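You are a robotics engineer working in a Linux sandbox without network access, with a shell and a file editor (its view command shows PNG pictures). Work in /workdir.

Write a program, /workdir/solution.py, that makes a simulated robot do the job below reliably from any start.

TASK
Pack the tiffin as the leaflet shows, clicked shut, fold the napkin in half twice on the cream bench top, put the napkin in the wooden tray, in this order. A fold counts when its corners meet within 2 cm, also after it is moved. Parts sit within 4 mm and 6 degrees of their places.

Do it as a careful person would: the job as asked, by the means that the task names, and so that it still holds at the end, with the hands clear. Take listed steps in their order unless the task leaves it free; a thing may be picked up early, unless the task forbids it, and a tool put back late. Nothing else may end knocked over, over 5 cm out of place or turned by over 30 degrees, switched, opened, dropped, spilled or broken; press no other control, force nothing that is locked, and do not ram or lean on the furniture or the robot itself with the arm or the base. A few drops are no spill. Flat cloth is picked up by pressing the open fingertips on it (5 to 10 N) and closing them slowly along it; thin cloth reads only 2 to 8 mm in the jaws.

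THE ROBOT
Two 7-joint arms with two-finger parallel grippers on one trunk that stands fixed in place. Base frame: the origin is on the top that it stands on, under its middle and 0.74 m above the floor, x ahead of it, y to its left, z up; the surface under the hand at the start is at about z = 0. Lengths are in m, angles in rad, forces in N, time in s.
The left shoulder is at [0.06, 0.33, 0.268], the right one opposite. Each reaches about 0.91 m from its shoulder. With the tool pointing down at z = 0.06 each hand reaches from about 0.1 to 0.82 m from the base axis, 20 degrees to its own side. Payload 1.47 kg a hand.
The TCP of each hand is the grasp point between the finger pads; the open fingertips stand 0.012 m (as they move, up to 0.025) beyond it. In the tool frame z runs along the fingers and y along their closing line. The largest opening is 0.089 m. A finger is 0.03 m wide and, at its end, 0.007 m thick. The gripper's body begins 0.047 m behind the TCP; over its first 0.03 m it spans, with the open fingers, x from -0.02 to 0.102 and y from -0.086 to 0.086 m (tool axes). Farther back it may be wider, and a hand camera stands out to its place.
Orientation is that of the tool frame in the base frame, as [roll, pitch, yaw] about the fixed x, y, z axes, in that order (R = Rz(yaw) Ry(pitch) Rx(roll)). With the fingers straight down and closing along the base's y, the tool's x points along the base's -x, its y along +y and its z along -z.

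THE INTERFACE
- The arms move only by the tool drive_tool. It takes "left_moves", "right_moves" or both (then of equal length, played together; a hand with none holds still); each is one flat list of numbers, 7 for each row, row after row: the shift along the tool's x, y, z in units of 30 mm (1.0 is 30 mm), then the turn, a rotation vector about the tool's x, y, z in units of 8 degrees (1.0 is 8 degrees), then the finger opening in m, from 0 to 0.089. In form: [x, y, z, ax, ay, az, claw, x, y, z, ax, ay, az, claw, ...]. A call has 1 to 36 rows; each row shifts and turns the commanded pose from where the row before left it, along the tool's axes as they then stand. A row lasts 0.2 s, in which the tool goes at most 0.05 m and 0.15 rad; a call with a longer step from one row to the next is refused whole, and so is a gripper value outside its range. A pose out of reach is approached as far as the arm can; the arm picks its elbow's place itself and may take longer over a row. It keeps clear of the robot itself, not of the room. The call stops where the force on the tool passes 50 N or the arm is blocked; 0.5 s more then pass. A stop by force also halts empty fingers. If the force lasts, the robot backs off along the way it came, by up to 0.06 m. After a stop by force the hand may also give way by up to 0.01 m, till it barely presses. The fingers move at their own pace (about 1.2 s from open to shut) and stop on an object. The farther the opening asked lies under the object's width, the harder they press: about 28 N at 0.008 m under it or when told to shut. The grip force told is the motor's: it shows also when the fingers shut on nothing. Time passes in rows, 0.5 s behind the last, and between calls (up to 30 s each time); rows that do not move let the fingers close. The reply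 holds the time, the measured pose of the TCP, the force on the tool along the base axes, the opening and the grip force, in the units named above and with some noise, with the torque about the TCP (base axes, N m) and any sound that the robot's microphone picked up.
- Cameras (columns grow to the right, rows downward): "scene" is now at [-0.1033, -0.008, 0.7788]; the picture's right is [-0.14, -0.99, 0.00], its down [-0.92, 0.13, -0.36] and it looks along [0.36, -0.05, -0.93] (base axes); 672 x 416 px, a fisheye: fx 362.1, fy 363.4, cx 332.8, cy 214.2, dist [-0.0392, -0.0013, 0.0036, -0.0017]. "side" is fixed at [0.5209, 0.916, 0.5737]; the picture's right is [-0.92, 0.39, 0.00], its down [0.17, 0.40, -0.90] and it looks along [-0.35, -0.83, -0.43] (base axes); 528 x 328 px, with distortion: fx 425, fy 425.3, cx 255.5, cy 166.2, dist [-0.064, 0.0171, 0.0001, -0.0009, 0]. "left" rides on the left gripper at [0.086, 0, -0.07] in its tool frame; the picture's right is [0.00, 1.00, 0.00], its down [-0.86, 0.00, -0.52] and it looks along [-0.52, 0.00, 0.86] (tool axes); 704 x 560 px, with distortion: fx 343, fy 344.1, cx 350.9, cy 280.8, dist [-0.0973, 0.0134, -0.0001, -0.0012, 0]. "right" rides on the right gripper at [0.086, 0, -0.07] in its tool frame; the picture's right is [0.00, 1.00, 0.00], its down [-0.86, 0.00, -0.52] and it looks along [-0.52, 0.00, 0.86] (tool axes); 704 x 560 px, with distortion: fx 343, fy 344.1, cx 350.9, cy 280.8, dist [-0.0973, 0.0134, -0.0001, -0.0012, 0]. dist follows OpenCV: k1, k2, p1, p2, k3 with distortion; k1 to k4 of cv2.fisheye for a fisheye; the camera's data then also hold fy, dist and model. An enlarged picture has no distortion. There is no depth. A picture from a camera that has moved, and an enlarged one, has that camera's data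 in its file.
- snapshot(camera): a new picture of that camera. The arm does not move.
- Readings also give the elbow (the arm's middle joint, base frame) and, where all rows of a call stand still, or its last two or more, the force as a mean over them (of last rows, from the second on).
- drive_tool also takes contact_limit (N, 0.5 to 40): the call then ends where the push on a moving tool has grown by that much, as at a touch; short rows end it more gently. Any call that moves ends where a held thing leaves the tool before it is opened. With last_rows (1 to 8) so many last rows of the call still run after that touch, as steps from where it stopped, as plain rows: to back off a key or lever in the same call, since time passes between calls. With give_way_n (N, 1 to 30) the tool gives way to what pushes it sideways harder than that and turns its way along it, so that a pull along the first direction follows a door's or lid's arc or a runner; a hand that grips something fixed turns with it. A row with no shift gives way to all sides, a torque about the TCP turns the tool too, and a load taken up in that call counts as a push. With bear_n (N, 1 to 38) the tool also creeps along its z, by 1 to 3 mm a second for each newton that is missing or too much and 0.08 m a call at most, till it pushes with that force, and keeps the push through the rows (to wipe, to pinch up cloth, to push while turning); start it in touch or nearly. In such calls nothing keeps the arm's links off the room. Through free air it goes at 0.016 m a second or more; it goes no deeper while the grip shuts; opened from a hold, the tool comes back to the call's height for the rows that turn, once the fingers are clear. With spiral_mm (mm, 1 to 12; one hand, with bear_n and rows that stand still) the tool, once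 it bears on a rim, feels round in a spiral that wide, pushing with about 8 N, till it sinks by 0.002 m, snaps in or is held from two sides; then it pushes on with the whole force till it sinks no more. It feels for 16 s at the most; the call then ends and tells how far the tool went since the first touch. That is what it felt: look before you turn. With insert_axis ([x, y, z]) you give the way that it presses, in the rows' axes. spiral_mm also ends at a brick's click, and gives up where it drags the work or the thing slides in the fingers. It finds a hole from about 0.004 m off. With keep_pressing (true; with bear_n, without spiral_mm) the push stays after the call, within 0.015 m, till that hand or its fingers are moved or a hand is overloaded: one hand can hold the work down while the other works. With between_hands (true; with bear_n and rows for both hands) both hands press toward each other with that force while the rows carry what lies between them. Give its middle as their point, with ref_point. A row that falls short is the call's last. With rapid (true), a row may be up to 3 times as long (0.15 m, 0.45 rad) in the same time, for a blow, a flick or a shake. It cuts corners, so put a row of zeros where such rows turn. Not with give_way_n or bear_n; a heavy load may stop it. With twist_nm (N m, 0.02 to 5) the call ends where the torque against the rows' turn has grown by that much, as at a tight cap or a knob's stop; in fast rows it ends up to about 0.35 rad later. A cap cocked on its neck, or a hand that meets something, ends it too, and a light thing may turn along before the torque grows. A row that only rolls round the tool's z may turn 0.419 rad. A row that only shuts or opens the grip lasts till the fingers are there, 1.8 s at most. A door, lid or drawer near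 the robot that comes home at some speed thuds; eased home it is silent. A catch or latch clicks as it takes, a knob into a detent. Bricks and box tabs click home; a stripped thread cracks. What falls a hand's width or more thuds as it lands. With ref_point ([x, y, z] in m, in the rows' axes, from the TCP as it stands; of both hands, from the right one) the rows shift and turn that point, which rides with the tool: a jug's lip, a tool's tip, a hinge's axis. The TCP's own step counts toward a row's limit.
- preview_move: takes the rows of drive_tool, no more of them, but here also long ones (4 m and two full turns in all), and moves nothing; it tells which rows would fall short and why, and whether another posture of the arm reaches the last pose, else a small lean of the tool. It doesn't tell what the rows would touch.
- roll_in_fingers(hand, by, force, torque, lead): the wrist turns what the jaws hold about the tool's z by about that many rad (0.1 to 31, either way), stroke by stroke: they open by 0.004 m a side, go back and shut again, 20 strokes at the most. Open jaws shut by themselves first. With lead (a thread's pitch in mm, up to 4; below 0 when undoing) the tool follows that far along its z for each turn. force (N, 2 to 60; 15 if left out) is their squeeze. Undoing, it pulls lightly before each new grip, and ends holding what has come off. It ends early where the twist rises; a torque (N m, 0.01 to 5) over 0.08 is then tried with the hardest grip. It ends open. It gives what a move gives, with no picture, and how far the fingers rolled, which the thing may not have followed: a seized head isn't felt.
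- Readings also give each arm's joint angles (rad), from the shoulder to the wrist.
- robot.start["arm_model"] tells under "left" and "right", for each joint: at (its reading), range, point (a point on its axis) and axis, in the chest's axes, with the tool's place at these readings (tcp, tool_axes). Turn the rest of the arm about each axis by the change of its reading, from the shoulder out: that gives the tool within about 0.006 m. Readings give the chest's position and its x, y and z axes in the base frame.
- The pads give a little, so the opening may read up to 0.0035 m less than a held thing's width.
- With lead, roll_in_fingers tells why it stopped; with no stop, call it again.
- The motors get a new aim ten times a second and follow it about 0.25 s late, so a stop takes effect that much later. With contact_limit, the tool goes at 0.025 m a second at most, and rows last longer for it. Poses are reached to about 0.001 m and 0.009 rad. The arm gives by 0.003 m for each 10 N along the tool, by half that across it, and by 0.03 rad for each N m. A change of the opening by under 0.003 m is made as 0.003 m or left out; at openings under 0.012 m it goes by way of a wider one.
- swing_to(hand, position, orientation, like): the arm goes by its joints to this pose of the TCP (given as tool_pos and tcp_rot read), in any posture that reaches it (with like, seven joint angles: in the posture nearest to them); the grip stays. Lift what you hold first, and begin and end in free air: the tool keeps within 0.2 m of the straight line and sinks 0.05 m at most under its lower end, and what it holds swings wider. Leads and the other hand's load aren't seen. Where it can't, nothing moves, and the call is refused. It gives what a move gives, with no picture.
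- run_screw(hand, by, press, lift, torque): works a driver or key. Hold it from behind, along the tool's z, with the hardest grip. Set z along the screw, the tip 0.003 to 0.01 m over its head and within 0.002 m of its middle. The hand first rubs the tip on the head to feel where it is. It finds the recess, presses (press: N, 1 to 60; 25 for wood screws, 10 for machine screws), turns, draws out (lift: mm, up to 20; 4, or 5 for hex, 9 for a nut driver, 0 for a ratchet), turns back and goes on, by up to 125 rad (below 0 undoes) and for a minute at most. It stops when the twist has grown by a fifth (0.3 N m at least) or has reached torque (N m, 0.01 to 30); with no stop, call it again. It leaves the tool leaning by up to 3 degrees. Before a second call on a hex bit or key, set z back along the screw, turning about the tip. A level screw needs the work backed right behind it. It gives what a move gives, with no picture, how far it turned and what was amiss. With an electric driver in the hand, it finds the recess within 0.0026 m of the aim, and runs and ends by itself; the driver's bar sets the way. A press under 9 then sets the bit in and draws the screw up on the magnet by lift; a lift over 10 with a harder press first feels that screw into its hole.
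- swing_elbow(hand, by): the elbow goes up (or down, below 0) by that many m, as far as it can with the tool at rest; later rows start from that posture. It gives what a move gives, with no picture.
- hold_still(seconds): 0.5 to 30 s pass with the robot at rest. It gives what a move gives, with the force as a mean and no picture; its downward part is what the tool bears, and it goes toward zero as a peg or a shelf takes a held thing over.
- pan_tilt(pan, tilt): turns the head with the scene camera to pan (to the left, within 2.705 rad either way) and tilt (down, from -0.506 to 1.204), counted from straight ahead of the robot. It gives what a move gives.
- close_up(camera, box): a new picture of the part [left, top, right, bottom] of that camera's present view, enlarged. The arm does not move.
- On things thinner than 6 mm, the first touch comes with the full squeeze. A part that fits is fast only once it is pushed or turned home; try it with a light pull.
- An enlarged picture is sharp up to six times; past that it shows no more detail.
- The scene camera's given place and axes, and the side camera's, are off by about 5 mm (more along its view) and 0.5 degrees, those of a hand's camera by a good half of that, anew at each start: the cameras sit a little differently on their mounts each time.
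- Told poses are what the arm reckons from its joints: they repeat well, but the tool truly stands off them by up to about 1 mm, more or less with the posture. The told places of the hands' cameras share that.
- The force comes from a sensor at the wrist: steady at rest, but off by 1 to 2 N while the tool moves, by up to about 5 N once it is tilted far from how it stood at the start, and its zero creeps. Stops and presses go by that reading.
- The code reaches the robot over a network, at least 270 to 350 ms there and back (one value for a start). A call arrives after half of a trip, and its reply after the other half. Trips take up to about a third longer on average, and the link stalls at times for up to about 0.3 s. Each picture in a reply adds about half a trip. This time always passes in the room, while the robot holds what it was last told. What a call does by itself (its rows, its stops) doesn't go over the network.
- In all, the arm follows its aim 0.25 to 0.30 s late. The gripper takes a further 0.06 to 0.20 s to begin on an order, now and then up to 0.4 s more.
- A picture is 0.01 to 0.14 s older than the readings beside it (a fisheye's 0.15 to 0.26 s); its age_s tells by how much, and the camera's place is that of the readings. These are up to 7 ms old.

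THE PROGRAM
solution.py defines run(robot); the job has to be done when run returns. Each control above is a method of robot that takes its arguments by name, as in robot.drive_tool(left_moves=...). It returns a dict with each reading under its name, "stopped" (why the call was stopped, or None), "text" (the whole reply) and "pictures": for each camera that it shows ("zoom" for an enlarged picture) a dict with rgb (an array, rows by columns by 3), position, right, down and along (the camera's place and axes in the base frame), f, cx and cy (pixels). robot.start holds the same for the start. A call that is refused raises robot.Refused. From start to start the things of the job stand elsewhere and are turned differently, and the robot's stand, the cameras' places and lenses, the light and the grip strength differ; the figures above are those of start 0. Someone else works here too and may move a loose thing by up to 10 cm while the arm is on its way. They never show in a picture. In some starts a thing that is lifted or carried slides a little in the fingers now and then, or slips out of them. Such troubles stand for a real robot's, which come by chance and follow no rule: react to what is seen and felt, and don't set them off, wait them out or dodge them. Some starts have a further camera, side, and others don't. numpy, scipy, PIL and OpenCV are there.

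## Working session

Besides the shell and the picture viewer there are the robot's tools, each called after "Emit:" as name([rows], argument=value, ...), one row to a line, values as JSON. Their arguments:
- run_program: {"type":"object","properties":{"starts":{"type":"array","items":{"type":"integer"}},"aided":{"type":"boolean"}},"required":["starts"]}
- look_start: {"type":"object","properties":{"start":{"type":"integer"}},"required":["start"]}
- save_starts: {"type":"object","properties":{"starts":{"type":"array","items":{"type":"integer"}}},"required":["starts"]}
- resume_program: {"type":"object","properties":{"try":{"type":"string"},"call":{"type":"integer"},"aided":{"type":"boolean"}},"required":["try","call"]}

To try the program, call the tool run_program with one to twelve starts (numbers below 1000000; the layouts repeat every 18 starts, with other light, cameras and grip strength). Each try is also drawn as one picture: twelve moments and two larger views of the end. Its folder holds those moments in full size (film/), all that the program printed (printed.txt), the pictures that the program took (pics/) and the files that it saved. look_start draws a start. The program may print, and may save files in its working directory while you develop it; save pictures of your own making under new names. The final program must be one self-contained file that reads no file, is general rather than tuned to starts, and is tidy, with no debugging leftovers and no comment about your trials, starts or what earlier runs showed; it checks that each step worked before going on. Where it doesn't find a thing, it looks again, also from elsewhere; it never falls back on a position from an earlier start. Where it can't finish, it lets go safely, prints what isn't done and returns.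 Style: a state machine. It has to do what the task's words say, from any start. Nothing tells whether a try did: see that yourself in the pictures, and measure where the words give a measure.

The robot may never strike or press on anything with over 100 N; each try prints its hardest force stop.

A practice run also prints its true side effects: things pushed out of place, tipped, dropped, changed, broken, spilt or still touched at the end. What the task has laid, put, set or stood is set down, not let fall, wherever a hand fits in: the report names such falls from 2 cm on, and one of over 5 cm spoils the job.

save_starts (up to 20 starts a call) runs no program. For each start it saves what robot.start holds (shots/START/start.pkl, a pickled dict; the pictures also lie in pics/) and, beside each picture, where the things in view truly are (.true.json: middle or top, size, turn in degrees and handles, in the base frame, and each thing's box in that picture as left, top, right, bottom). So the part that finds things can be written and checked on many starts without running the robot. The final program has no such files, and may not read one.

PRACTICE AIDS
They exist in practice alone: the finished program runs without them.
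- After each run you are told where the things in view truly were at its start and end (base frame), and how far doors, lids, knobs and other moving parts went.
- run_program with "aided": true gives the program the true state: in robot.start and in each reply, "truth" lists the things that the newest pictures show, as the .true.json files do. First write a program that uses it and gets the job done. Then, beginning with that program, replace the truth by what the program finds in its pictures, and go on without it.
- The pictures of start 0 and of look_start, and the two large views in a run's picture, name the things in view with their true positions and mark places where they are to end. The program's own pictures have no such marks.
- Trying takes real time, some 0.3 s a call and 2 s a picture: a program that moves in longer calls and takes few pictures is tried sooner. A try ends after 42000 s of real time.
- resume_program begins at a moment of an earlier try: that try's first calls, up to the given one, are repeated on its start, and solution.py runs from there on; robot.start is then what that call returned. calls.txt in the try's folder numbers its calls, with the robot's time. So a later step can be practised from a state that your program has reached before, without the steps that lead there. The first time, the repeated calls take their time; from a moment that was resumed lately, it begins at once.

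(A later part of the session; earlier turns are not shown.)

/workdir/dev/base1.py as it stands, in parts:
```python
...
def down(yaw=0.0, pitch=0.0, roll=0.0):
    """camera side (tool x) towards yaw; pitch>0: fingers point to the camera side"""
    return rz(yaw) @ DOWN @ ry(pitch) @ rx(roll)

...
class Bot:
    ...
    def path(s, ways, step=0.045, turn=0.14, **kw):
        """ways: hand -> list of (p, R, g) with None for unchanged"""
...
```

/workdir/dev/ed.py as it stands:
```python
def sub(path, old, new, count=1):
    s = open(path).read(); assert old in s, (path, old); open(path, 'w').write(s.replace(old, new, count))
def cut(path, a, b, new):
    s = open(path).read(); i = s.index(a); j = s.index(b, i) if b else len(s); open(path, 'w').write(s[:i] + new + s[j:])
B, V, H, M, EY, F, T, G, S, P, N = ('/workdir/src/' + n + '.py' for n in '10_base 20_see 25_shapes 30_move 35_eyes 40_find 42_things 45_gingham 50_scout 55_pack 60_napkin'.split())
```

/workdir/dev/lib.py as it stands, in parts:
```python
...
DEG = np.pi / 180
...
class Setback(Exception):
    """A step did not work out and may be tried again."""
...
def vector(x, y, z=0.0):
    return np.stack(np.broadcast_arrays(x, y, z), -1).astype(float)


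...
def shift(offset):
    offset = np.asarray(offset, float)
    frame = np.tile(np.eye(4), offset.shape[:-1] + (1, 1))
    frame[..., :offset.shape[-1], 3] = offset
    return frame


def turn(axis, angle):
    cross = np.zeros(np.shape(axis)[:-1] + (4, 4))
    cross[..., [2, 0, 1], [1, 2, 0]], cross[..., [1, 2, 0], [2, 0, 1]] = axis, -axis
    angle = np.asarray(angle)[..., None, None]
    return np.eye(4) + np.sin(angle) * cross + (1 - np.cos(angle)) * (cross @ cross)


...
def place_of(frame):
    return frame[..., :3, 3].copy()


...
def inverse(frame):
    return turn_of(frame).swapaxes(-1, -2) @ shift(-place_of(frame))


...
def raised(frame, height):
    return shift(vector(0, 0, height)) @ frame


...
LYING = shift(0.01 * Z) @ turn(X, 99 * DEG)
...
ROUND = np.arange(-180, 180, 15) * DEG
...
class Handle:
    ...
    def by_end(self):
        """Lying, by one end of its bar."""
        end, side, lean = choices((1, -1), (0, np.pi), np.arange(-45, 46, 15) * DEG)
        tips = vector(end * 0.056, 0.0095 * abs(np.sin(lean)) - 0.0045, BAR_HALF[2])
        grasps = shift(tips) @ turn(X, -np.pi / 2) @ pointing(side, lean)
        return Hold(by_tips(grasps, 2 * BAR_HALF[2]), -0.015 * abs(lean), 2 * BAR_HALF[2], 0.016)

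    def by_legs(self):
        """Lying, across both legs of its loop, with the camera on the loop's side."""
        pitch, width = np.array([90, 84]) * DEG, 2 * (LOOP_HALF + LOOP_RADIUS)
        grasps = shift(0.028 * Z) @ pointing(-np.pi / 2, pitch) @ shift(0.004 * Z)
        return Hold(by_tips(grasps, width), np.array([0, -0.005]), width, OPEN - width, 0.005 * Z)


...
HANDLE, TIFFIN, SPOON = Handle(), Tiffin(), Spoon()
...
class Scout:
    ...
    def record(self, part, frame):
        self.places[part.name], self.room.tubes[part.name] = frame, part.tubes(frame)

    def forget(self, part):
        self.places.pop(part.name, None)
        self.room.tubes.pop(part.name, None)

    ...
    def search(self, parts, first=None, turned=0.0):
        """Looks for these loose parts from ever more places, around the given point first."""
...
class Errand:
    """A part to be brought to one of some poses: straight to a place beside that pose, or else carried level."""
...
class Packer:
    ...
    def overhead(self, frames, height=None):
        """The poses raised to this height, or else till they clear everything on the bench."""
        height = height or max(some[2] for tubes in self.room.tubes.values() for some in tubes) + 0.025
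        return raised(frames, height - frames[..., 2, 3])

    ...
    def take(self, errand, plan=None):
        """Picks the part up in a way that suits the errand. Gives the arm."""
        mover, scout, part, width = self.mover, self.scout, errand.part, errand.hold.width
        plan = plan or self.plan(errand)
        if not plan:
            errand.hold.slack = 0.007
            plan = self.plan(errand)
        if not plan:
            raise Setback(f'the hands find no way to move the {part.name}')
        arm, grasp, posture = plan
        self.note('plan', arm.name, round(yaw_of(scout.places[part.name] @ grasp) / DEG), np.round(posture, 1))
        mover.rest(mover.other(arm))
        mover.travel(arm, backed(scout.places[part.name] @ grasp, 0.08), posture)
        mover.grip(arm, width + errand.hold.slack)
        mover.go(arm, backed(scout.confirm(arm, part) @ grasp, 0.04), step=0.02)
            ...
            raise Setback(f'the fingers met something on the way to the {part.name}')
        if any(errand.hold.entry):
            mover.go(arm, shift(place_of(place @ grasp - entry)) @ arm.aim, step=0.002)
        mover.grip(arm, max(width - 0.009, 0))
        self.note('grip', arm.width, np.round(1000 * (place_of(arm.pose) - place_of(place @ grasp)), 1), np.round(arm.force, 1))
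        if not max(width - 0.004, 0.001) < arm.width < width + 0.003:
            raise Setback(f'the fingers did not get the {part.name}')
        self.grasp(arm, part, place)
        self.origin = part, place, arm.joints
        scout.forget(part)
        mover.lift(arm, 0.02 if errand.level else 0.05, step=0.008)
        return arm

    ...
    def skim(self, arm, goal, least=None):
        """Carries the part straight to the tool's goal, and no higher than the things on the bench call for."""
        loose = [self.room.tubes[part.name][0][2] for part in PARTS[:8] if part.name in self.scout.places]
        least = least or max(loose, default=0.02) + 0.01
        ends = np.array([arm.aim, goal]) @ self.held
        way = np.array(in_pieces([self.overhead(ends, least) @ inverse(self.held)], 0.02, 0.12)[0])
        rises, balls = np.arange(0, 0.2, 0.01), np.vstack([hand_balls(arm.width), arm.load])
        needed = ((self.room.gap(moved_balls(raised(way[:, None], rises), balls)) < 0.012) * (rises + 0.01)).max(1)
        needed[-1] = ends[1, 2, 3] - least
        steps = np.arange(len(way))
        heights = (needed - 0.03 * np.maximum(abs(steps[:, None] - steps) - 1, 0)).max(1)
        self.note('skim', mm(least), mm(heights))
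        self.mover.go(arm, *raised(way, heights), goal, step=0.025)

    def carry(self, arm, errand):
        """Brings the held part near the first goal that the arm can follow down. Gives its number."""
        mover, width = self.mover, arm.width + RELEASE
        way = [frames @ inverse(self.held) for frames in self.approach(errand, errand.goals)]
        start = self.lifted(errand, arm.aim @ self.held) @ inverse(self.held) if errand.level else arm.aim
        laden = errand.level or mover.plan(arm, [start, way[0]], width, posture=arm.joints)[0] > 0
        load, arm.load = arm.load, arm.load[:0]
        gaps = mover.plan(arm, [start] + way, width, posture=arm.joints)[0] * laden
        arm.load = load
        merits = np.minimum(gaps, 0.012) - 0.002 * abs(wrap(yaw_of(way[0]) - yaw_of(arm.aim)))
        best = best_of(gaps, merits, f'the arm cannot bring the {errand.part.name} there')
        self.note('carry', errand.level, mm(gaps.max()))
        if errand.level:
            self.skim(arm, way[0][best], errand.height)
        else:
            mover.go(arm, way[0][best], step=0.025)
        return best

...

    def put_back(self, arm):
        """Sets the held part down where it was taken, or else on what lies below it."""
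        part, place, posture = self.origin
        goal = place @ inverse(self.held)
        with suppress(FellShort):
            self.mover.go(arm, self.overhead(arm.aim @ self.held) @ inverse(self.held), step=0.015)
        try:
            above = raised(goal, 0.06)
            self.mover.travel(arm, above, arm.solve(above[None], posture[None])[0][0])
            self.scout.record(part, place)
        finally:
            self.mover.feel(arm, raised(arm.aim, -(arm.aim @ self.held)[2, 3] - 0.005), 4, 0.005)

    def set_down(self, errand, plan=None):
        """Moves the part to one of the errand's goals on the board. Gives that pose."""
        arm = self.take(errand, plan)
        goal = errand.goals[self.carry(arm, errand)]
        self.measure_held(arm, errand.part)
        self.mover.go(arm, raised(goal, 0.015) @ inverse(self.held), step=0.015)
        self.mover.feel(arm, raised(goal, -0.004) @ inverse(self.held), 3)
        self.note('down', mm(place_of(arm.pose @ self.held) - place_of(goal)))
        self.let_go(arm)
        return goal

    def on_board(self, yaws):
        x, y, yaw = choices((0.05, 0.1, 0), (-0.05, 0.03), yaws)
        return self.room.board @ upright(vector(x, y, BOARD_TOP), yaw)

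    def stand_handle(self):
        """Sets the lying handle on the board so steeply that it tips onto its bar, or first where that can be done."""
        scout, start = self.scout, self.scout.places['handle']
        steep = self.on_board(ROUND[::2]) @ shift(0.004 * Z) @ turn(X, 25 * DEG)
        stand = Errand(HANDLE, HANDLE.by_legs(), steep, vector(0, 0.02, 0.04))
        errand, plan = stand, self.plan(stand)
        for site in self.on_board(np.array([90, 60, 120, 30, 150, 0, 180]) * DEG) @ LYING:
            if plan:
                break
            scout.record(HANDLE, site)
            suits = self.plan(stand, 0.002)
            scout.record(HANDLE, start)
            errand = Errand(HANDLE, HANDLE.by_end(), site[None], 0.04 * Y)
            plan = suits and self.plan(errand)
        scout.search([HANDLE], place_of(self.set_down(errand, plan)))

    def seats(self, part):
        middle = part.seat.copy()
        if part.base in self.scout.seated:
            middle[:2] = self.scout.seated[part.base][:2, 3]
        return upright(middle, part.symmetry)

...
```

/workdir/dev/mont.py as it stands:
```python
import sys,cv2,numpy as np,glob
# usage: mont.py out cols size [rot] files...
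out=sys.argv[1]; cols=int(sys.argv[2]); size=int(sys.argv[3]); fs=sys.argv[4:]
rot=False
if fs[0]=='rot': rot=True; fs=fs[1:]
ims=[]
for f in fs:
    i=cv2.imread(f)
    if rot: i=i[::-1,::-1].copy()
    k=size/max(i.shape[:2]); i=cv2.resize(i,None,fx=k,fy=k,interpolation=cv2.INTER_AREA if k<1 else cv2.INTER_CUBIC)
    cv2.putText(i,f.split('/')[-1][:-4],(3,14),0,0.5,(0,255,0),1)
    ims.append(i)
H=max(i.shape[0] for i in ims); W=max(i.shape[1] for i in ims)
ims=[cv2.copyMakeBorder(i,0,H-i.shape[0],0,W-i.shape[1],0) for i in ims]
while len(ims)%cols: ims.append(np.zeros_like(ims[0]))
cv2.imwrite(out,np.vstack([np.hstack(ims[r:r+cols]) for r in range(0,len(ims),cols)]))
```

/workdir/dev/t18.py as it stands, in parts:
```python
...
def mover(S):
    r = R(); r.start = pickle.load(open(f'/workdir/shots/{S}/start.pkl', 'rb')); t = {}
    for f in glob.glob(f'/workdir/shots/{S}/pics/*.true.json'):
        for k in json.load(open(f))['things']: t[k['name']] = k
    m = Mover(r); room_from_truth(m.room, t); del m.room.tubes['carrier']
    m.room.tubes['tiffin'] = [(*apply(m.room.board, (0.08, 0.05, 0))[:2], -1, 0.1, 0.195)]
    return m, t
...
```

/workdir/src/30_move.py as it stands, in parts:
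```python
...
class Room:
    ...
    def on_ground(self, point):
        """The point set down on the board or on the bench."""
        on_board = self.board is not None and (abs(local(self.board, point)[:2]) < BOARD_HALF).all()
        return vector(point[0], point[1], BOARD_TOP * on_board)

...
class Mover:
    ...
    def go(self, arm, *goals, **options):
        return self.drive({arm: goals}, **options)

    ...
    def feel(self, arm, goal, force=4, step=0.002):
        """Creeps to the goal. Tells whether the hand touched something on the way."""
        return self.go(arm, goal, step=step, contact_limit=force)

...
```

```bash
cd /workdir; grep -n "^ROUND" src/*.py; cat > /tmp/ed4.py <<'EOF'
from ed import *
cut(P, "    def stand_handle(self):", "    def seats(self, part):", '''    def stand_handle(self):
        """Lays the handle on the board; from there, sets it down so steeply that it tips onto its bar."""
        errands = [Errand(HANDLE, HANDLE.by_end(), self.on_board(yaws) @ LYING)
                   for yaws in (np.array([90, 60, 120]) * DEG, ROUND)]
        if self.room.on_ground(place_of(self.scout.places['handle']))[2]:
            steep = self.on_board(ROUND[::2]) @ shift(0.004 * Z) @ turn(X, 25 * DEG)
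            errands.insert(0, Errand(HANDLE, HANDLE.by_legs(), steep, vector(0, 0.02, 0.04)))
        for errand in errands:
            plan = self.plan(errand)
            if plan:
                break
        self.scout.search([HANDLE], place_of(self.set_down(errand, plan)))

''')
cut(P, "    def put_back(self, arm):", "    def set_down(self", '''    def put_back(self, arm):
        """Sets the held part down where it was taken, or else on what lies below it."""
        part, place = self.origin
        way = self.overhead(arm.aim @ self.held), self.overhead(place), raised(place, 0.05)
        try:
            self.mover.go(arm, *(frame @ inverse(self.held) for frame in way), step=0.018)
            self.scout.record(part, place)
        finally:
            self.mover.feel(arm, raised(arm.aim, -(arm.aim @ self.held)[2, 3] - 0.005), 4, 0.005)

''')
sub(P, "self.origin = part, place, arm.joints", "self.origin = part, place")
sub(P, "    def carry(self, arm, errand):\n        \"\"\"Brings the held part near the first goal that the arm can follow down. Gives its number.\"\"\"",
       "    def carry(self, arm, errand, low=False):\n        \"\"\"Brings the held part over the best goal that the arm can follow down. Gives its number.\"\"\"")
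sub(P, "self.skim(arm, way[0][best], errand.height)", "self.skim(arm, raised(way[-1][best], 0.025) if low else way[0][best], errand.height)")
sub(P, "errand.goals[self.carry(arm, errand)]", "errand.goals[self.carry(arm, errand, low=True)]")
sub(P, "max(loose, default=0.02)", "max(loose, default=0.025)")
sub(P, """        if not plan:
            raise Setback(f'the hands find no way to move the {part.name}')""", """        if not plan:
            scout.forget(part)
            raise Setback(f'the hands find no way to move the {part.name}')""")
EOF
PYTHONPATH=dev python3 /tmp/ed4.py; sed -n '/PACKED handle/,$p' runs/127_start58/log.txt | cut -c1-200 | head -60; for s in 64 67 68 72 73 74 78 80 88; do echo == $s; sed -n '/STATE park/,/PACKED spoon/p' runs/127_start$s/log.txt | grep -E " (touch|swept|upright|in|check|grip) " | tail -9 | cut -c1-150; done
```

```text
src/40_find.py:6:ROUND = np.arange(-180, 180, 15) * DEG
689 PACKED handle
689 STATE park call 362
689 site [423, 315, 7] -180
689 plan left -129 [ 0.9 -0.4  0.   2.3  0.   1.2 -1.4]
697 confirm carrier [3, 1, -4] (0.94, 1.0)
699 confirm carrier [2, 1, -4] (0.91, 1.0)
706 grip 0.0095 [-0.8  0.4  0.5] [-2.9  1.8  1.3]
707 carry True True
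707 skim 172 [0, 0, 0, 0, 0, 0, 0, 0, 0, 0, 0, 0, 0, 0, 0, 0, 0, 0, 0, 0]
712 held [-0.5 -2.6 -0.3] [-2.   0.5 -0.3] 0.74
716 down [0, 0, 2]
720 STATE pack call 377
720 plan left -88 [-1.1 -0.  -0.   2.6  0.4  1.5 -2.9]
726 confirm spoon [2, -2, -4] (0.7, 1.0)
728 confirm spoon [2, -2, -4] (0.82, 1.0)
734 grip 0.0024 [-1.3 -0.1 -0. ] [-7.   0.8  1.6]
736 carry False True
738 check ([-2, 0], 0.2) 0.61
738 check ([-2, 0], 0.2) 0.65 [-0.   0.3  0. ]
745 touch [-2.  -2.  32.4] [-2.7  0.8  2.3] 64
750 swept [ 1.4  1.1 31.9] [-3.3 -1.1  4.1]
753 upright [ 1.6  0.8 31.2] [-3.   0.6  1.5]
754 in [ 1.9  1.2 30.8] [-2.6  0.4  2.4]
765 touch [-2.8 -1.7 32.3] [-3.   0.6  2.8] 64
770 swept [ 3.7  2.3 32.4] [-2.8  0.3  2.2]
772 upright [ 3.4 -0.1 32.4] [-2.9 -0.1  1.7]
774 in [ 3.7  0.4 31.5] [-2.4  0.7  2.5]
784 check ([-3, 1], 0.2) 0.64
784 seat spoon None (0.31, 0.28) None true [-18, -70, -6] 93
784 SETBACK pack the spoon does not sit in its place
784 STATE pack call 412
788 carrier 0.75
792 carrier 0.73
798 check ([-1, 1], 0.2) 0.71
798 seat spoon None (0.28, 0.28) None true [-18, -70, -6] 93
804 find spoon None (0.37, 1.0)
808 find spoon None (0.11, 1.0)
811 find spoon None (0.19, 1.0)
815 find spoon None (0.15, 1.0)
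820 find spoon None (0.16, 0.0)
824 find spoon None (0.07, 1.0)
824 SETBACK pack the spoon is not to be seen
824 STATE pack call 431
827 carrier 0.83
832 carrier 0.75
842 check ([-2, 1], 0.1) 0.7
842 seat spoon None (0.28, 0.0) None true [-18, -70, -6] 93
848 find spoon None (0.38, 1.0)
851 find spoon None (0.1, 1.0)
854 find spoon None (0.19, 1.0)
859 find spoon None (0.15, 1.0)
863 find spoon None (0.21, 0.0)
866 find spoon None (0.09, 1.0)
866 SETBACK pack the spoon is not to be seen
866 STATE pack call 450
869 carrier 0.83
874 carrier 0.76
884 check ([-2, 0], 0.2) 0.71
884 seat spoon None (0.26, 0.0) None true [-18, -70, -6] 93
890 find spoon None (0.35, 1.0)
== 64
665 grip 0.0096 [-0.4 -0.5  0.2] [-1.9 -3.   1.4]
694 grip 0.0024 [-0.8 -0.2 -0.7] [-3.5 -2.5  0.7]
698 check ([0, -2], 0.2) 0.65
698 check ([1, -2], 0.2) 0.59 [-0.   0.4  0. ]
706 touch [-1.9 -1.9 36.8] [-1.1 -2.3  1.2] 64
711 swept [ 2.   2.4 33.6] [-1.5 -2.2  0.3]
713 upright [ 2.3 -1.  33.6] [-1.6 -2.3  1. ]
717 in [ 1.8 -0.6  4.6] [-1.2 -1.4  1.4]
725 check ([-1, -1], 0.5) 0.57
== 67
689 grip 0.0096 [-0.2 -0.1  0.9] [-0.9 -1.6  0.7]
719 grip 0.0024 [-0.9  0.   0.4] [-3.4 -0.5  0.1]
723 check ([0, 0], -1.0) 0.65
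723 check ([0, 0], -1.0) 0.65 [-0.  -0.1  0. ]
731 touch [-1.7 -2.6 35.1] [-0.8 -0.3  0.9] 64
737 swept [ 1.4  0.9 29.6] [-2.4 -2.   2.1]
739 upright [ 1.4  1.1 28.4] [-2.6  0.6 -0.3]
742 in [1.2 1.5 3.2] [-1.9  0.1  0.8]
755 check ([0, -1], -0.2) 0.59
== 68
722 grip 0.0097 [-0.5  0.2  0.8] [-3.2  0.7 -0.9]
749 grip 0.0023 [-1.7  0.4  0.3] [-3.6  0.6 -1.6]
753 check ([-3, 1], -1.7) 0.59
753 check ([-2, 0], -1.7) 0.67 [-1.   0.4  0. ]
763 touch [-2.1 -2.  32.6] [-0.4  0.4 -0.9] 74
768 swept [ 0.8 -3.3 19.5] [-4.1 -5.2  0.2]
770 upright [ 1.1  0.5 18.2] [-3.  -2.9 -2.9]
773 in [ 1.2  0.8 -0.2] [-1.1 -2.4 -0.6]
786 check ([-2, -1], -0.2) 0.59
== 72
647 grip 0.0096 [0.2 0.3 0.7] [ 0.6  0.2 -0.2]
681 grip 0.0024 [-0.8  0.2 -0.2] [-3.  -0.7 -0.3]
685 check ([0, 1], 0.2) 0.57
685 check ([0, 2], 0.2) 0.75 [-0.  -0.3  0. ]
692 touch [-2.4  2.7 33.3] [-0.2 -0.4  0.4] 74
697 swept [ 1.3  1.2 24.6] [ 0.1  4.6 -0.4]
699 upright [ 1.3 -0.5 24.2] [ 0.6  2.3 -0.5]
702 in [ 1.2 -0.4  0.9] [-0.6  1.1  0.9]
715 check ([-1, 2], -0.2) 0.56
== 73
658 grip 0.0095 [-0.5 -0.2  0.6] [-1.5 -0.2  0.4]
687 grip 0.0025 [-1.4 -0.2  0.2] [-2.5  0.   0.4]
692 check ([0, -1], 0.5) 0.67
692 check ([-1, -2], 0.5) 0.74 [0.4 0.3 0. ]
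702 touch [-1.9 -2.6 30.7] [ 1.  -0.4  1. ] 64
708 swept [ 1.  -1.7 26.1] [ 1.6 -5.5  2.1]
710 upright [ 1.2 -0.  24.7] [ 1.1 -4.4  1.2]
712 in [ 0.4 -0.1 -2. ] [ 0.8 -4.5  1.8]
722 check ([-2, -2], 1.1) 0.6
== 74
633 grip 0.0096 [-0.3 -0.3  0.4] [-1.1 -2.9 -0.2]
665 grip 0.0023 [-0.6 -0.2 -0.1] [-1.  -0.9 -0.3]
669 check ([-1, 1], -0.9) 0.67
669 check ([-1, 0], -0.9) 0.75 [-0.1  0.4  0. ]
675 touch [-1.7 -2.1 34.4] [ 0.3 -1.  -0.2] 64
680 swept [ 0.1  0.5 24.6] [-3.7 -1.4  0.8]
682 upright [ 0.2  1.2 24.4] [-3.7 -0.6 -0.3]
685 in [0.2 0.8 3.4] [-4.1 -0.9  0.8]
698 check ([-2, 0], -0.3) 0.59
== 78
679 grip 0.0024 [-0.7 -0.1  0.3] [-4.3  0.2 -1.8]
684 check ([1, 2], -1.0) 0.54
684 check ([0, 2], -1.0) 0.65 [ 1.  -0.2 -0. ]
691 touch [-2.1  2.2 36.9] [-2.5  0.4 -1.4] 75
697 swept [ 1.9 -1.9 30.9] [-3.   0.5 -2.4]
699 upright [ 1.7 -0.5 30.9] [-2.3 -0.7 -1.9]
702 in [ 1.6 -0.7  5. ] [-2.3 -0.4 -1.4]
704 in [ 1.8 -0.5  5.1] [-2.8  0.1 -1.1]
717 check ([-3, 1], -0.9) 0.59
== 80
730 grip 0.0095 [-0.  -0.8 -0.2] [ 0.1 -3.5  0.7]
759 grip 0.0025 [-0.1  0.4 -0. ] [-1.   0.4  0.8]
763 check ([0, -1], -0.1) 0.61
763 check ([0, -1], -0.1) 0.66 [-0.1  0.2  0. ]
773 touch [-0.9 -2.7 31.3] [0.  0.8 1. ] 64
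779 swept [ 1.  -2.4 28.7] [-4.  -4.5  1.1]
781 upright [ 0.9 -1.1 27.3] [-2.3 -4.3  1.7]
784 in [ 0.8 -1.2  3.3] [-1.2  0.5  0.5]
796 check ([-2, -1], 1.0) 0.58
== 88
695 grip 0.0096 [0.6 0.5 0.8] [0.9 1.2 0.3]
726 grip 0.0023 [-1.1  0.6  0.4] [-2.4 -0.6 -0.1]
730 check ([0, 2], -1.3) 0.6
730 check ([0, 2], -1.3) 0.64 [-0.5  0.2  0. ]
737 touch [-2.3 -1.8 33.2] [ 0.5 -1.3 -0.1] 74
743 swept [ 1.8 -1.1 27.7] [ 0.3 -4.8  1.4]
745 upright [ 1.7  0.6 27.8] [ 0.1 -3.3  1. ]
748 in [1.6 0.2 0.5] [ 0.3 -4.7 -0.1]
761 check ([0, 0], -0.6) 0.6
```

```bash
cd /workdir; for s in 64 67 74; do echo "=== $s"; sed -n '/PACKED spoon/,$p' runs/127_start$s/log.txt | cut -c1-210 | head -64; done
```

```text
=== 64
725 PACKED spoon
725 STATE first_fold call 392
732 room 5 51 1
732 slide right [-38, 14, 0] 0
747 STATE first_fold call 401
749 site [275, 63] -90 (1, -1)
774 lean 0.0 0.0 0.0
774 sight 0.82 [0, -3]
774 sight 0.56 [0, 1]
801 w [0.002, 0.002]
816 hang 0.134
828 STATE first_fold call 422
835 pair 294 2 [0.84 0.88 0.86 0.88]
835 site [305, -267] -90 (1, -1)
878 lean 0.0 0.0 0.0
878 sight 0.89 [-1, -1]
878 sight 0.88 [2, 2]
900 w [0.002, 0.0024]
909 hang 0.1336
919 STATE check_first_fold call 443
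926 strip [152, 306] 305 across [-2, -2] along [3, -2] [0.83 0.88] true [[7,-155,1],[0,148,1],[0,154,1],[0,-152,1]]
926 STATE second_fold call 447
926 site 1 [0.2 0.2] [8, 12, -1000, 10, -1000, 19]
944 sight 0.67 [3, -1]
944 sight 0.87 [0, -2]
956 w [0.0032, 0.0032]
959 sight 0.9 [-5, -3]
967 laid
982 stroked
996 stroked
998 STATE check_second_fold call 476
1010 quarter [156, 154] beyond [3, 1] top [153, 153] 0.7 true [[-75,-70,4],[-72,-73,1],[-77,-74,2],[-79,-79,3]] 10
1010 STATE stow call 481
1013 refit tray [0, 12, 0] 0.94
1013 slide left [-38, 2, -1] -122
1049 quarter [156, 156] beyond [5, 1] top [151, 155] 0.63 true [[-73,-72,4],[-70,-75,1],[-75,-75,2],[-77,-80,2]] 9
1049 SETBACK stow there is no way to the tray
1049 STATE check_second_fold call 495
1051 quarter [156, 156] beyond [5, 0] top [151, 155] 0.62 true [[-73,-72,4],[-69,-75,1],[-74,-75,2],[-77,-80,2]] 9
1051 STATE stow call 497
1054 refit tray [1, 0, -1] 0.92
1054 slide left [7, 13, -2] -2
1084 quarter [156, 156] beyond [5, 0] top [151, 155] 0.65 true [[-73,-72,4],[-70,-75,1],[-76,-74,2],[-77,-79,2]] 9
1084 stow right 1 0.3 -0.1
STOPPED 513 drive_tool stopped in row 6 (right hand): the force on the tool passed its limit at 71 N (the readings are from after the stop); th [([420, 440, 560], [-1.0, -2.0, 1.0]), ([272, -286, 39], [0.0, 0.0
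1091 SETBACK stow a move fell short (stopped in row 6 (right hand): the force on the tool passed its limit at 71 N (the readings are from after the stop); the commanded pose is now the measured one)
1097 STATE check_second_fold call 517
1099 quarter [156, 156] beyond [5, 0] top [151, 155] 0.63 true [[-73,-72,4],[-69,-75,1],[-75,-74,2],[-77,-79,2]] 9
1099 STATE stow call 519
1102 refit tray [0, -2, 0] 0.92
1102 slide left [6, 9, -2] -2
1130 quarter [158, 155] beyond [5, 0] top [153, 154] 0.66 true [[-72,-74,4],[-69,-75,1],[-74,-76,2],[-75,-80,2]] 8
1130 stow right 1 0.3 -0.1
1145 w [0.004]
1145 mid
1151 end
1157 STATE check_tray call 542
1158 quarter [156, 154] beyond [6, 0] top [149, 154] 0.67 true [[-74,-72,9],[-77,-76,6],[-81,-77,7],[-79,-79,8]] 9
1158 in tray 98
1158 slide right [-1, 24, -2] -6
1172 quarter [179, 154] beyond [6, 0] top [173, 154] 0.68 true [[-97,-72,9],[-101,-76,6],[-104,-76,7],[-102,-79,8]] 9
1172 SETBACK check_tray the corners of the second fold do not meet
1172 STATE first_fold call 552
1174 site [290, 58] -90 (1, -1)
=== 67
755 PACKED spoon
755 STATE first_fold call 400
766 room 5 52 1
766 slide right [-38, 14, 0] 0
781 STATE first_fold call 410
783 pair 267 -41 [0.85 0.85 0.09 0.1 ]
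783 site [305, 167] -90 (-1, -1)
802 lean 0.0 0.0 0.0
802 sight 0.85 [0, -2]
802 sight 0.8 [-2, -1]
824 w [0.0024, 0.0024]
839 hang 0.1345
852 STATE first_fold call 429
858 pair 293 0 [0.83 0.88 0.84 0.86]
858 site [275, -88] -100 (-1, -1)
898 lean 0.0 0.0 0.0
898 sight 0.87 [-2, -2]
898 sight 0.88 [0, 1]
926 w [0.0024, 0.0024]
934 hang 0.1333
945 STATE check_first_fold call 449
953 strip [153, 306] 303 across [-2, -2] along [6, -2] [0.81 0.88] true [[7,-157,1],[4,146,1],[-1,153,1],[1,-151,1]]
953 STATE second_fold call 453
953 site 1 [0.2 0.2] [12, -1000, 12, -1000, 12, -1000]
964 sight 0.71 [2, -3]
964 sight 0.82 [0, -1]
976 w [0.0027, 0.0032]
980 sight 0.87 [-7, 5]
988 laid
1005 stroked
1019 stroked
1021 STATE check_second_fold call 479
1031 quarter [157, 158] beyond [2, 26] top [155, 132] 0.52 true [[-53,-59,3],[-69,-68,1],[-78,-72,1],[-77,-80,3]] 32
1031 SETBACK check_second_fold the corners of the second fold do not meet
1031 STATE first_fold call 484
1034 rough
1034 SETBACK first_fold the hands find no room to take the napkin
1034 STATE first_fold call 486
1052 room 57 106 0
1052 rough
1052 SETBACK first_fold the hands find no room to take the napkin
1052 STATE first_fold call 488
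1067 rough
1067 SETBACK first_fold the hands find no room to take the napkin
1067 STATE first_fold call 490
1082 rough
1082 SETBACK first_fold the hands find no room to take the napkin
1082 STATE first_fold call 492
1098 room 57 106 0
1098 rough
1098 SETBACK first_fold the hands find no room to take the napkin
1098 STATE first_fold call 494
1113 rough
1113 SETBACK first_fold the hands find no room to take the napkin
1113 STATE first_fold call 496
1128 rough
1128 SETBACK first_fold the hands find no room to take the napkin
=== 74
698 PACKED spoon
698 STATE first_fold call 387
708 room 7 50 0
708 slide right [-38, 14, 0] 0
725 STATE first_fold call 397
727 site [290, 184] -90 (-1, -1)
748 lean 0.0 0.0 0.0
748 sight 0.85 [-2, 1]
748 sight 0.55 [-1, 0]
765 w [0.002, 0.002]
781 hang 0.1312
794 STATE first_fold call 416
799 pair 295 2 [0.83 0.88 0.85 0.86]
799 site [275, -71] -90 (-1, -1)
841 lean 0.0 0.0 0.0
841 sight 0.87 [-3, 1]
841 sight 0.88 [3, 2]
863 w [0.0023, 0.0023]
871 hang 0.1326
881 STATE check_first_fold call 436
893 strip [153, 306] 303 across [-1, -1] along [6, -3] [0.79 0.9 ] true [[5,-155,1],[5,147,1],[0,154,1],[1,-149,5]]
893 STATE second_fold call 440
893 site 1 [0.2 0.2] [10, -1000, 12, 0, -1000, -1000]
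903 sight 0.69 [1, -4]
903 sight 0.85 [0, -1]
915 w [0.0061, 0.0029]
918 sight 0.89 [-9, 4]
927 laid
942 stroked
955 stroked
957 STATE check_second_fold call 466
966 quarter [156, 169] beyond [6, -1] top [150, 169] 0.73 true [[-70,-85,10],[-78,-61,1],[-86,-63,2],[-83,-80,2]] 28
966 SETBACK check_second_fold the corners of the second fold do not meet
966 STATE first_fold call 471
968 site [290, 184] -90 (-1, -1)
988 lean 0.4 0.4 0.0
988 sight 0.73 [2, 4]
988 sight 0.87 [0, 1]
1001 w [0.002, 0.0075]
1008 hang 0.0495
1021 STATE first_fold call 489
1028 room 55 89 0
1028 rough
1028 site [290, 184] -90 (-1, -1)
1070 w [0.0023, 0.002]
1081 hang 0.1178
1093 STATE first_fold call 507
1098 rough
1098 site [290, 184] -90 (-1, -1)
1140 w [0.0023, 0.0029]
1148 hang 0.1158
1160 STATE first_fold call 525
1165 pair 297 9 [0.81 0.88 0.35 0.59]
1165 site [290, 184] -90 (-1, -1)
1183 lean 0.0 0.0 0.0
1183 sight 0.87 [-2, 1]
1183 sight 0.75 [-1, 0]
1205 w [0.002, 0.002]
1212 hang 0.1326
1224 STATE first_fold call 544
1229 room 44 59 0
1229 rough
1229 site [290, 184] -90 (-1, -1)
1276 w [0.0043, 0.0032]
```

```bash
cd /workdir; ls runs/127_start67/pics | tail -12; ls runs/127_start74/pics | sed -n '95,125p' | tr '\n' ' '; sed -n '453,484p' runs/127_start67/calls.txt | tr '\n' ';'; for s in 68 72 73 78 80 88; do echo == $s; grep -E " (strip|quarter|w|slide|stow|in tray|SETBACK|site 1|site -1) " runs/127_start$s/log.txt | sed -n '/strip/,$p' | cut -c1-190; done
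```

```text
542_zoom.json
542_zoom.png
544_zoom.json
544_zoom.png
546_zoom.json
546_zoom.png
548_zoom.json
548_zoom.png
551_zoom.json
551_zoom.png
553_zoom.json
553_zoom.png
186_zoom.json 186_zoom.png 189_zoom.json 189_zoom.png 191_zoom.json 191_zoom.png 199_zoom.json 199_zoom.png 200_zoom.json 200_zoom.png 203_zoom.json 203_zoom.png 204_zoom.json 204_zoom.png 212_zoom.json 212_zoom.png 213_zoom.json 213_zoom.png 216_zoom.json 216_zoom.png 218_zoom.json 218_zoom.png 226_zoom.json 226_zoom.png 227_zoom.json 227_zoom.png 230_zoom.json 230_zoom.png 231_zoom.json 231_zoom.png 247_zoom.json 453 953.6 s close_up;454 956.7 s drive_tool;455 958.5 s swing_to;456 962.2 s swing_to;457 963.9 s drive_tool;458 964.2 s close_up;459 964.8 s close_up;460 966.9 s drive_tool;461 970.0 s drive_tool;462 974.9 s drive_tool;463 976.5 s drive_tool;464 980.1 s drive_tool;465 980.6 s close_up;466 983.6 s drive_tool;467 986.5 s drive_tool;468 988.2 s drive_tool;469 990.3 s drive_tool;470 992.6 s drive_tool;471 995.2 s drive_tool;472 1003.0 s drive_tool;473 1004.6 s drive_tool;474 1007.1 s drive_tool;475 1009.0 s drive_tool;476 1011.5 s drive_tool;477 1017.2 s drive_tool;478 1018.7 s drive_tool;479 1021.1 s drive_tool;480 1023.5 s swing_to;481 1026.2 s swing_to;482 1028.4 s swing_to;483 1031.3 s swing_to;484 1031.7 s close_up;== 68
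990 strip [153, 306] 303 across [-2, -2] along [3, -3] [0.83 0.86] true [[7,-153,1],[6,149,1],[1,153,2],[0,-151,1]]
990 site 1 [0.2 0.2] [12, -1000, 11, -1000, 4, -1000]
1012 w [0.0035, 0.0059]
1060 quarter [154, 157] beyond [5, 2] top [149, 155] 0.77 true [[-72,-76,11],[-76,-67,1],[-80,-73,2],[-77,-81,8]] 16
1060 STATE stow call 512
1063 slide left [-13, 5, -3] -123
1101 quarter [154, 158] beyond [8, 3] top [145, 155] 0.79 true [[-69,-76,11],[-72,-69,1],[-76,-74,2],[-74,-82,8]] 15
1101 stow right 1 0.15 0.0
1120 w [0.0039]
1133 quarter [154, 158] beyond [8, 1] top [147, 157] 0.59 true [[-69,-79,17],[-77,-71,6],[-80,-74,7],[-75,-81,14]] 15
1133 in tray 100
1133 slide left [4, 27, -3] -7
1159 quarter [154, 158] beyond [8, 0] top [145, 158] 0.67 true [[-70,-79,18],[-79,-71,6],[-81,-74,7],[-76,-81,14]] 17
1159 in tray 80
== 72
901 strip [152, 305] 304 across [-1, -2] along [4, -3] [0.86 0.82] true [[6,-155,1],[0,148,1],[-1,154,2],[0,-151,1]]
901 site 1 [0.2 0.2] [8, 12, -1000, 11, -1000, 19]
929 w [0.0036, 0.0032]
984 quarter [154, 153] beyond [4, 2] top [150, 151] 0.86 true [[-72,-73,13],[-72,-72,1],[-78,-73,2],[-81,-76,6]] 13
984 STATE stow call 484
988 slide left [17, -152, -3] -138
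1026 quarter [156, 152] beyond [8, 3] top [148, 150] 0.85 true [[-67,-75,12],[-67,-75,1],[-73,-77,2],[-76,-80,6]] 12
1026 stow right -1 0.0 0.0
1042 w [0.0032]
1056 quarter [154, 151] beyond [8, 0] top [146, 151] 0.88 true [[-69,-76,18],[-75,-75,6],[-77,-77,7],[-78,-79,12]] 14
1056 in tray 85
== 73
923 strip [152, 305] 303 across [-2, -2] along [7, -3] [0.79 0.88] true [[3,-156,1],[1,146,1],[-2,152,1],[0,-151,1]]
923 site 1 [0.2 0.2] [7, 12, -1000, -1000, 3, 19]
952 w [0.0032, 0.0032]
1008 quarter [157, 153] beyond [9, 1] top [149, 152] 0.68 true [[-71,-78,7],[-70,-74,1],[-77,-75,1],[-82,-78,3]] 13
1008 STATE stow call 468
1011 slide left [-19, -106, -2] -118
1049 quarter [158, 155] beyond [12, 1] top [146, 154] 0.63 true [[-68,-76,7],[-67,-73,1],[-74,-74,1],[-79,-76,3]] 13
1049 stow right -1 0.3 -0.1
1066 w [0.0035]
1080 quarter [157, 154] beyond [11, 0] top [146, 154] 0.76 true [[-70,-78,12],[-75,-74,6],[-79,-75,7],[-80,-78,9]] 11
1080 in tray 97
== 78
921 strip [151, 307] 303 across [-2, -1] along [7, -2] [0.79 0.86] true [[4,-155,1],[1,147,1],[-2,155,2],[1,-149,1]]
921 site 1 [0.2 0.2] [7, 12, -1000, -1000, 4, 19]
950 w [0.0036, 0.0032]
1006 quarter [155, 153] beyond [1, 3] top [153, 150] 0.87 true [[-76,-74,12],[-73,-73,1],[-81,-75,1],[-81,-78,9]] 12
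1006 STATE stow call 481
1011 slide right [57, -247, -2] -146
1046 quarter [154, 154] beyond [6, 4] top [148, 150] 0.87 true [[-70,-73,12],[-67,-73,1],[-74,-74,1],[-75,-77,9]] 12
1046 stow right 1 0.15 0.0
1063 w [0.004]
1077 quarter [158, 153] beyond [5, 0] top [153, 153] 0.86 true [[-75,-77,17],[-76,-76,6],[-82,-76,7],[-80,-78,14]] 12
1077 in tray 99
1077 slide right [1, 24, 0] -3
1092 quarter [156, 153] beyond [5, 1] top [151, 152] 0.84 true [[-71,-77,17],[-73,-77,6],[-78,-77,7],[-77,-79,14]] 12
1092 in tray 82
== 80
1006 strip [153, 306] 303 across [-1, -1] along [3, -3] [0.84 0.87] true [[6,-153,1],[6,149,1],[0,154,1],[0,-151,1]]
1006 site 1 [0.2 0.2] [12, -1000, 11, -1000, 5, -1000]
1029 w [0.0032, 0.0032]
1078 quarter [153, 161] beyond [2, 0] top [151, 161] 0.83 true [[-71,-82,14],[-78,-65,1],[-83,-70,2],[-80,-83,7]] 23
1078 STATE stow call 513
1081 slide right [5, 21, 4] -125
1108 quarter [154, 162] beyond [6, 1] top [148, 161] 0.84 true [[-65,-81,14],[-74,-65,1],[-78,-70,2],[-74,-82,8]] 22
1108 stow right 1 0.3 0.0
1125 w [0.0035]
1139 quarter [155, 164] beyond [6, 0] top [148, 163] 0.78 true [[-65,-83,20],[-78,-70,6],[-80,-72,7],[-76,-84,12]] 23
1139 in tray 100
1139 slide left [10, 28, 3] -7
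1169 quarter [154, 163] beyond [7, 0] top [147, 162] 0.83 true [[-66,-84,20],[-79,-71,6],[-81,-73,7],[-76,-85,12]] 23
1169 in tray 83
== 88
967 strip [153, 306] 302 across [-1, -1] along [6, -3] [0.81 0.88] true [[3,-155,1],[4,148,1],[0,154,2],[0,-149,2]]
967 site 1 [0.1 0.3] [1, 12, 2, -1000, 7, 16]
995 w [0.0029, 0.0029]
1051 quarter [155, 159] beyond [1, -1] top [154, 159] 0.8 true [[-77,-78,3],[-74,-69,1],[-82,-70,2],[-79,-76,1]] 10
1051 STATE stow call 506
1054 slide left [32, -7, -2] -131
1091 quarter [156, 161] beyond [4, 0] top [152, 161] 0.78 true [[-72,-79,4],[-69,-68,1],[-75,-70,2],[-73,-76,1]] 11
1091 stow right 1 0.15 0.0
1106 w [0.0036]
1120 quarter [158, 160] beyond [6, -1] top [152, 160] 0.78 true [[-70,-82,10],[-74,-74,6],[-78,-75,7],[-74,-80,6]] 12
1120 in tray 102
1120 slide left [8, 28, -1] -5
1145 quarter [159, 160] beyond [6, -1] top [153, 160] 0.82 true [[-74,-80,10],[-79,-71,6],[-83,-72,7],[-79,-78,6]] 12
1145 in tray 82
```

```bash
cd /workdir; cat > /tmp/pick.py <<'EOF'
import sys,glob,json,os
# list zoom pictures by time near a given robot time
run=sys.argv[1]
fs=sorted(glob.glob(f'runs/{run}/pics/*_zoom.png'))
print([os.path.basename(f)[:3] for f in fs][-int(sys.argv[2]):])
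EOF
python3 /tmp/pick.py 127_start67 16; python3 /tmp/pick.py 127_start80 10; python3 /tmp/pick.py 127_start74 60; grep -c close_up runs/127_start74/calls.txt; grep -n close_up runs/127_start74/calls.txt | awk -F: '{print NR": "$2}' | tail -50 | head -16 | tr '\n' ';'; echo; grep -n close_up runs/127_start64/calls.txt | awk -F: '{print NR": "$2}' | awk '$2>470 && $2<560' | tr '\n' ';'; ls runs/127_start64/pics/*zoom.png | wc -l;  grep -c close_up runs/127_start64/calls.txt
```

```text
['466', '482', '489', '490', '505', '510', '511', '517', '537', '539', '542', '544', '546', '548', '551', '553']
['518', '540', '545', '546', '552', '571', '573', '583', '595', '610']
['317', '321', '323', '329', '343', '345', '352', '366', '368', '376', '377', '391', '392', '395', '397', '404', '412', '414', '421', '422', '435', '436', '440', '448', '454', '455', '470', '477', '478', '493', '498', '499', '505', '525', '527', '533', '534', '548', '566', '585', '591', '592', '605', '623', '641', '659', '682', '700', '703', '721', '727', '728', '744', '768', '771', '773', '775', '777', '779', '781']
131
82: 331 598.7 s close_up;83: 345 620.1 s close_up;84: 346 620.7 s close_up;85: 349 625.1 s close_up;86: 351 627.0 s close_up;87: 357 642.1 s close_up;88: 365 657.0 s close_up;89: 367 658.7 s close_up;90: 373 669.0 s close_up;91: 374 669.6 s close_up;92: 386 698.1 s close_up;93: 387 698.7 s close_up;94: 391 708.2 s close_up;95: 399 727.6 s close_up;96: 404 748.9 s close_up;97: 405 749.4 s close_up;
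105: 481 1010.6 s close_up;106: 483 1013.6 s close_up;107: 495 1049.1 s close_up;108: 497 1051.1 s close_up;109: 499 1054.3 s close_up;110: 510 1084.1 s close_up;111: 519 1099.2 s close_up;112: 521 1102.4 s close_up;113: 532 1130.0 s close_up;114: 544 1158.9 s close_up;115: 552 1172.7 s close_up;116: 554 1174.7 s close_up;151
151
```

```bash
cd /workdir; z(){ ls runs/$1/pics/*zoom.png | sed -n "$2p"; }; n74=$(grep close_up runs/127_start74/calls.txt | awk '$1<=471' | wc -l); python3 dev/mont.py v/m1.png 3 520 runs/127_start67/pics/537_zoom.png $(z 127_start74 $n74) runs/127_start80/pics/552_zoom.png $(z 127_start64 114) $(z 127_start64 115) runs/127_start67/pics/517_zoom.png
```

```text
(no output)
```

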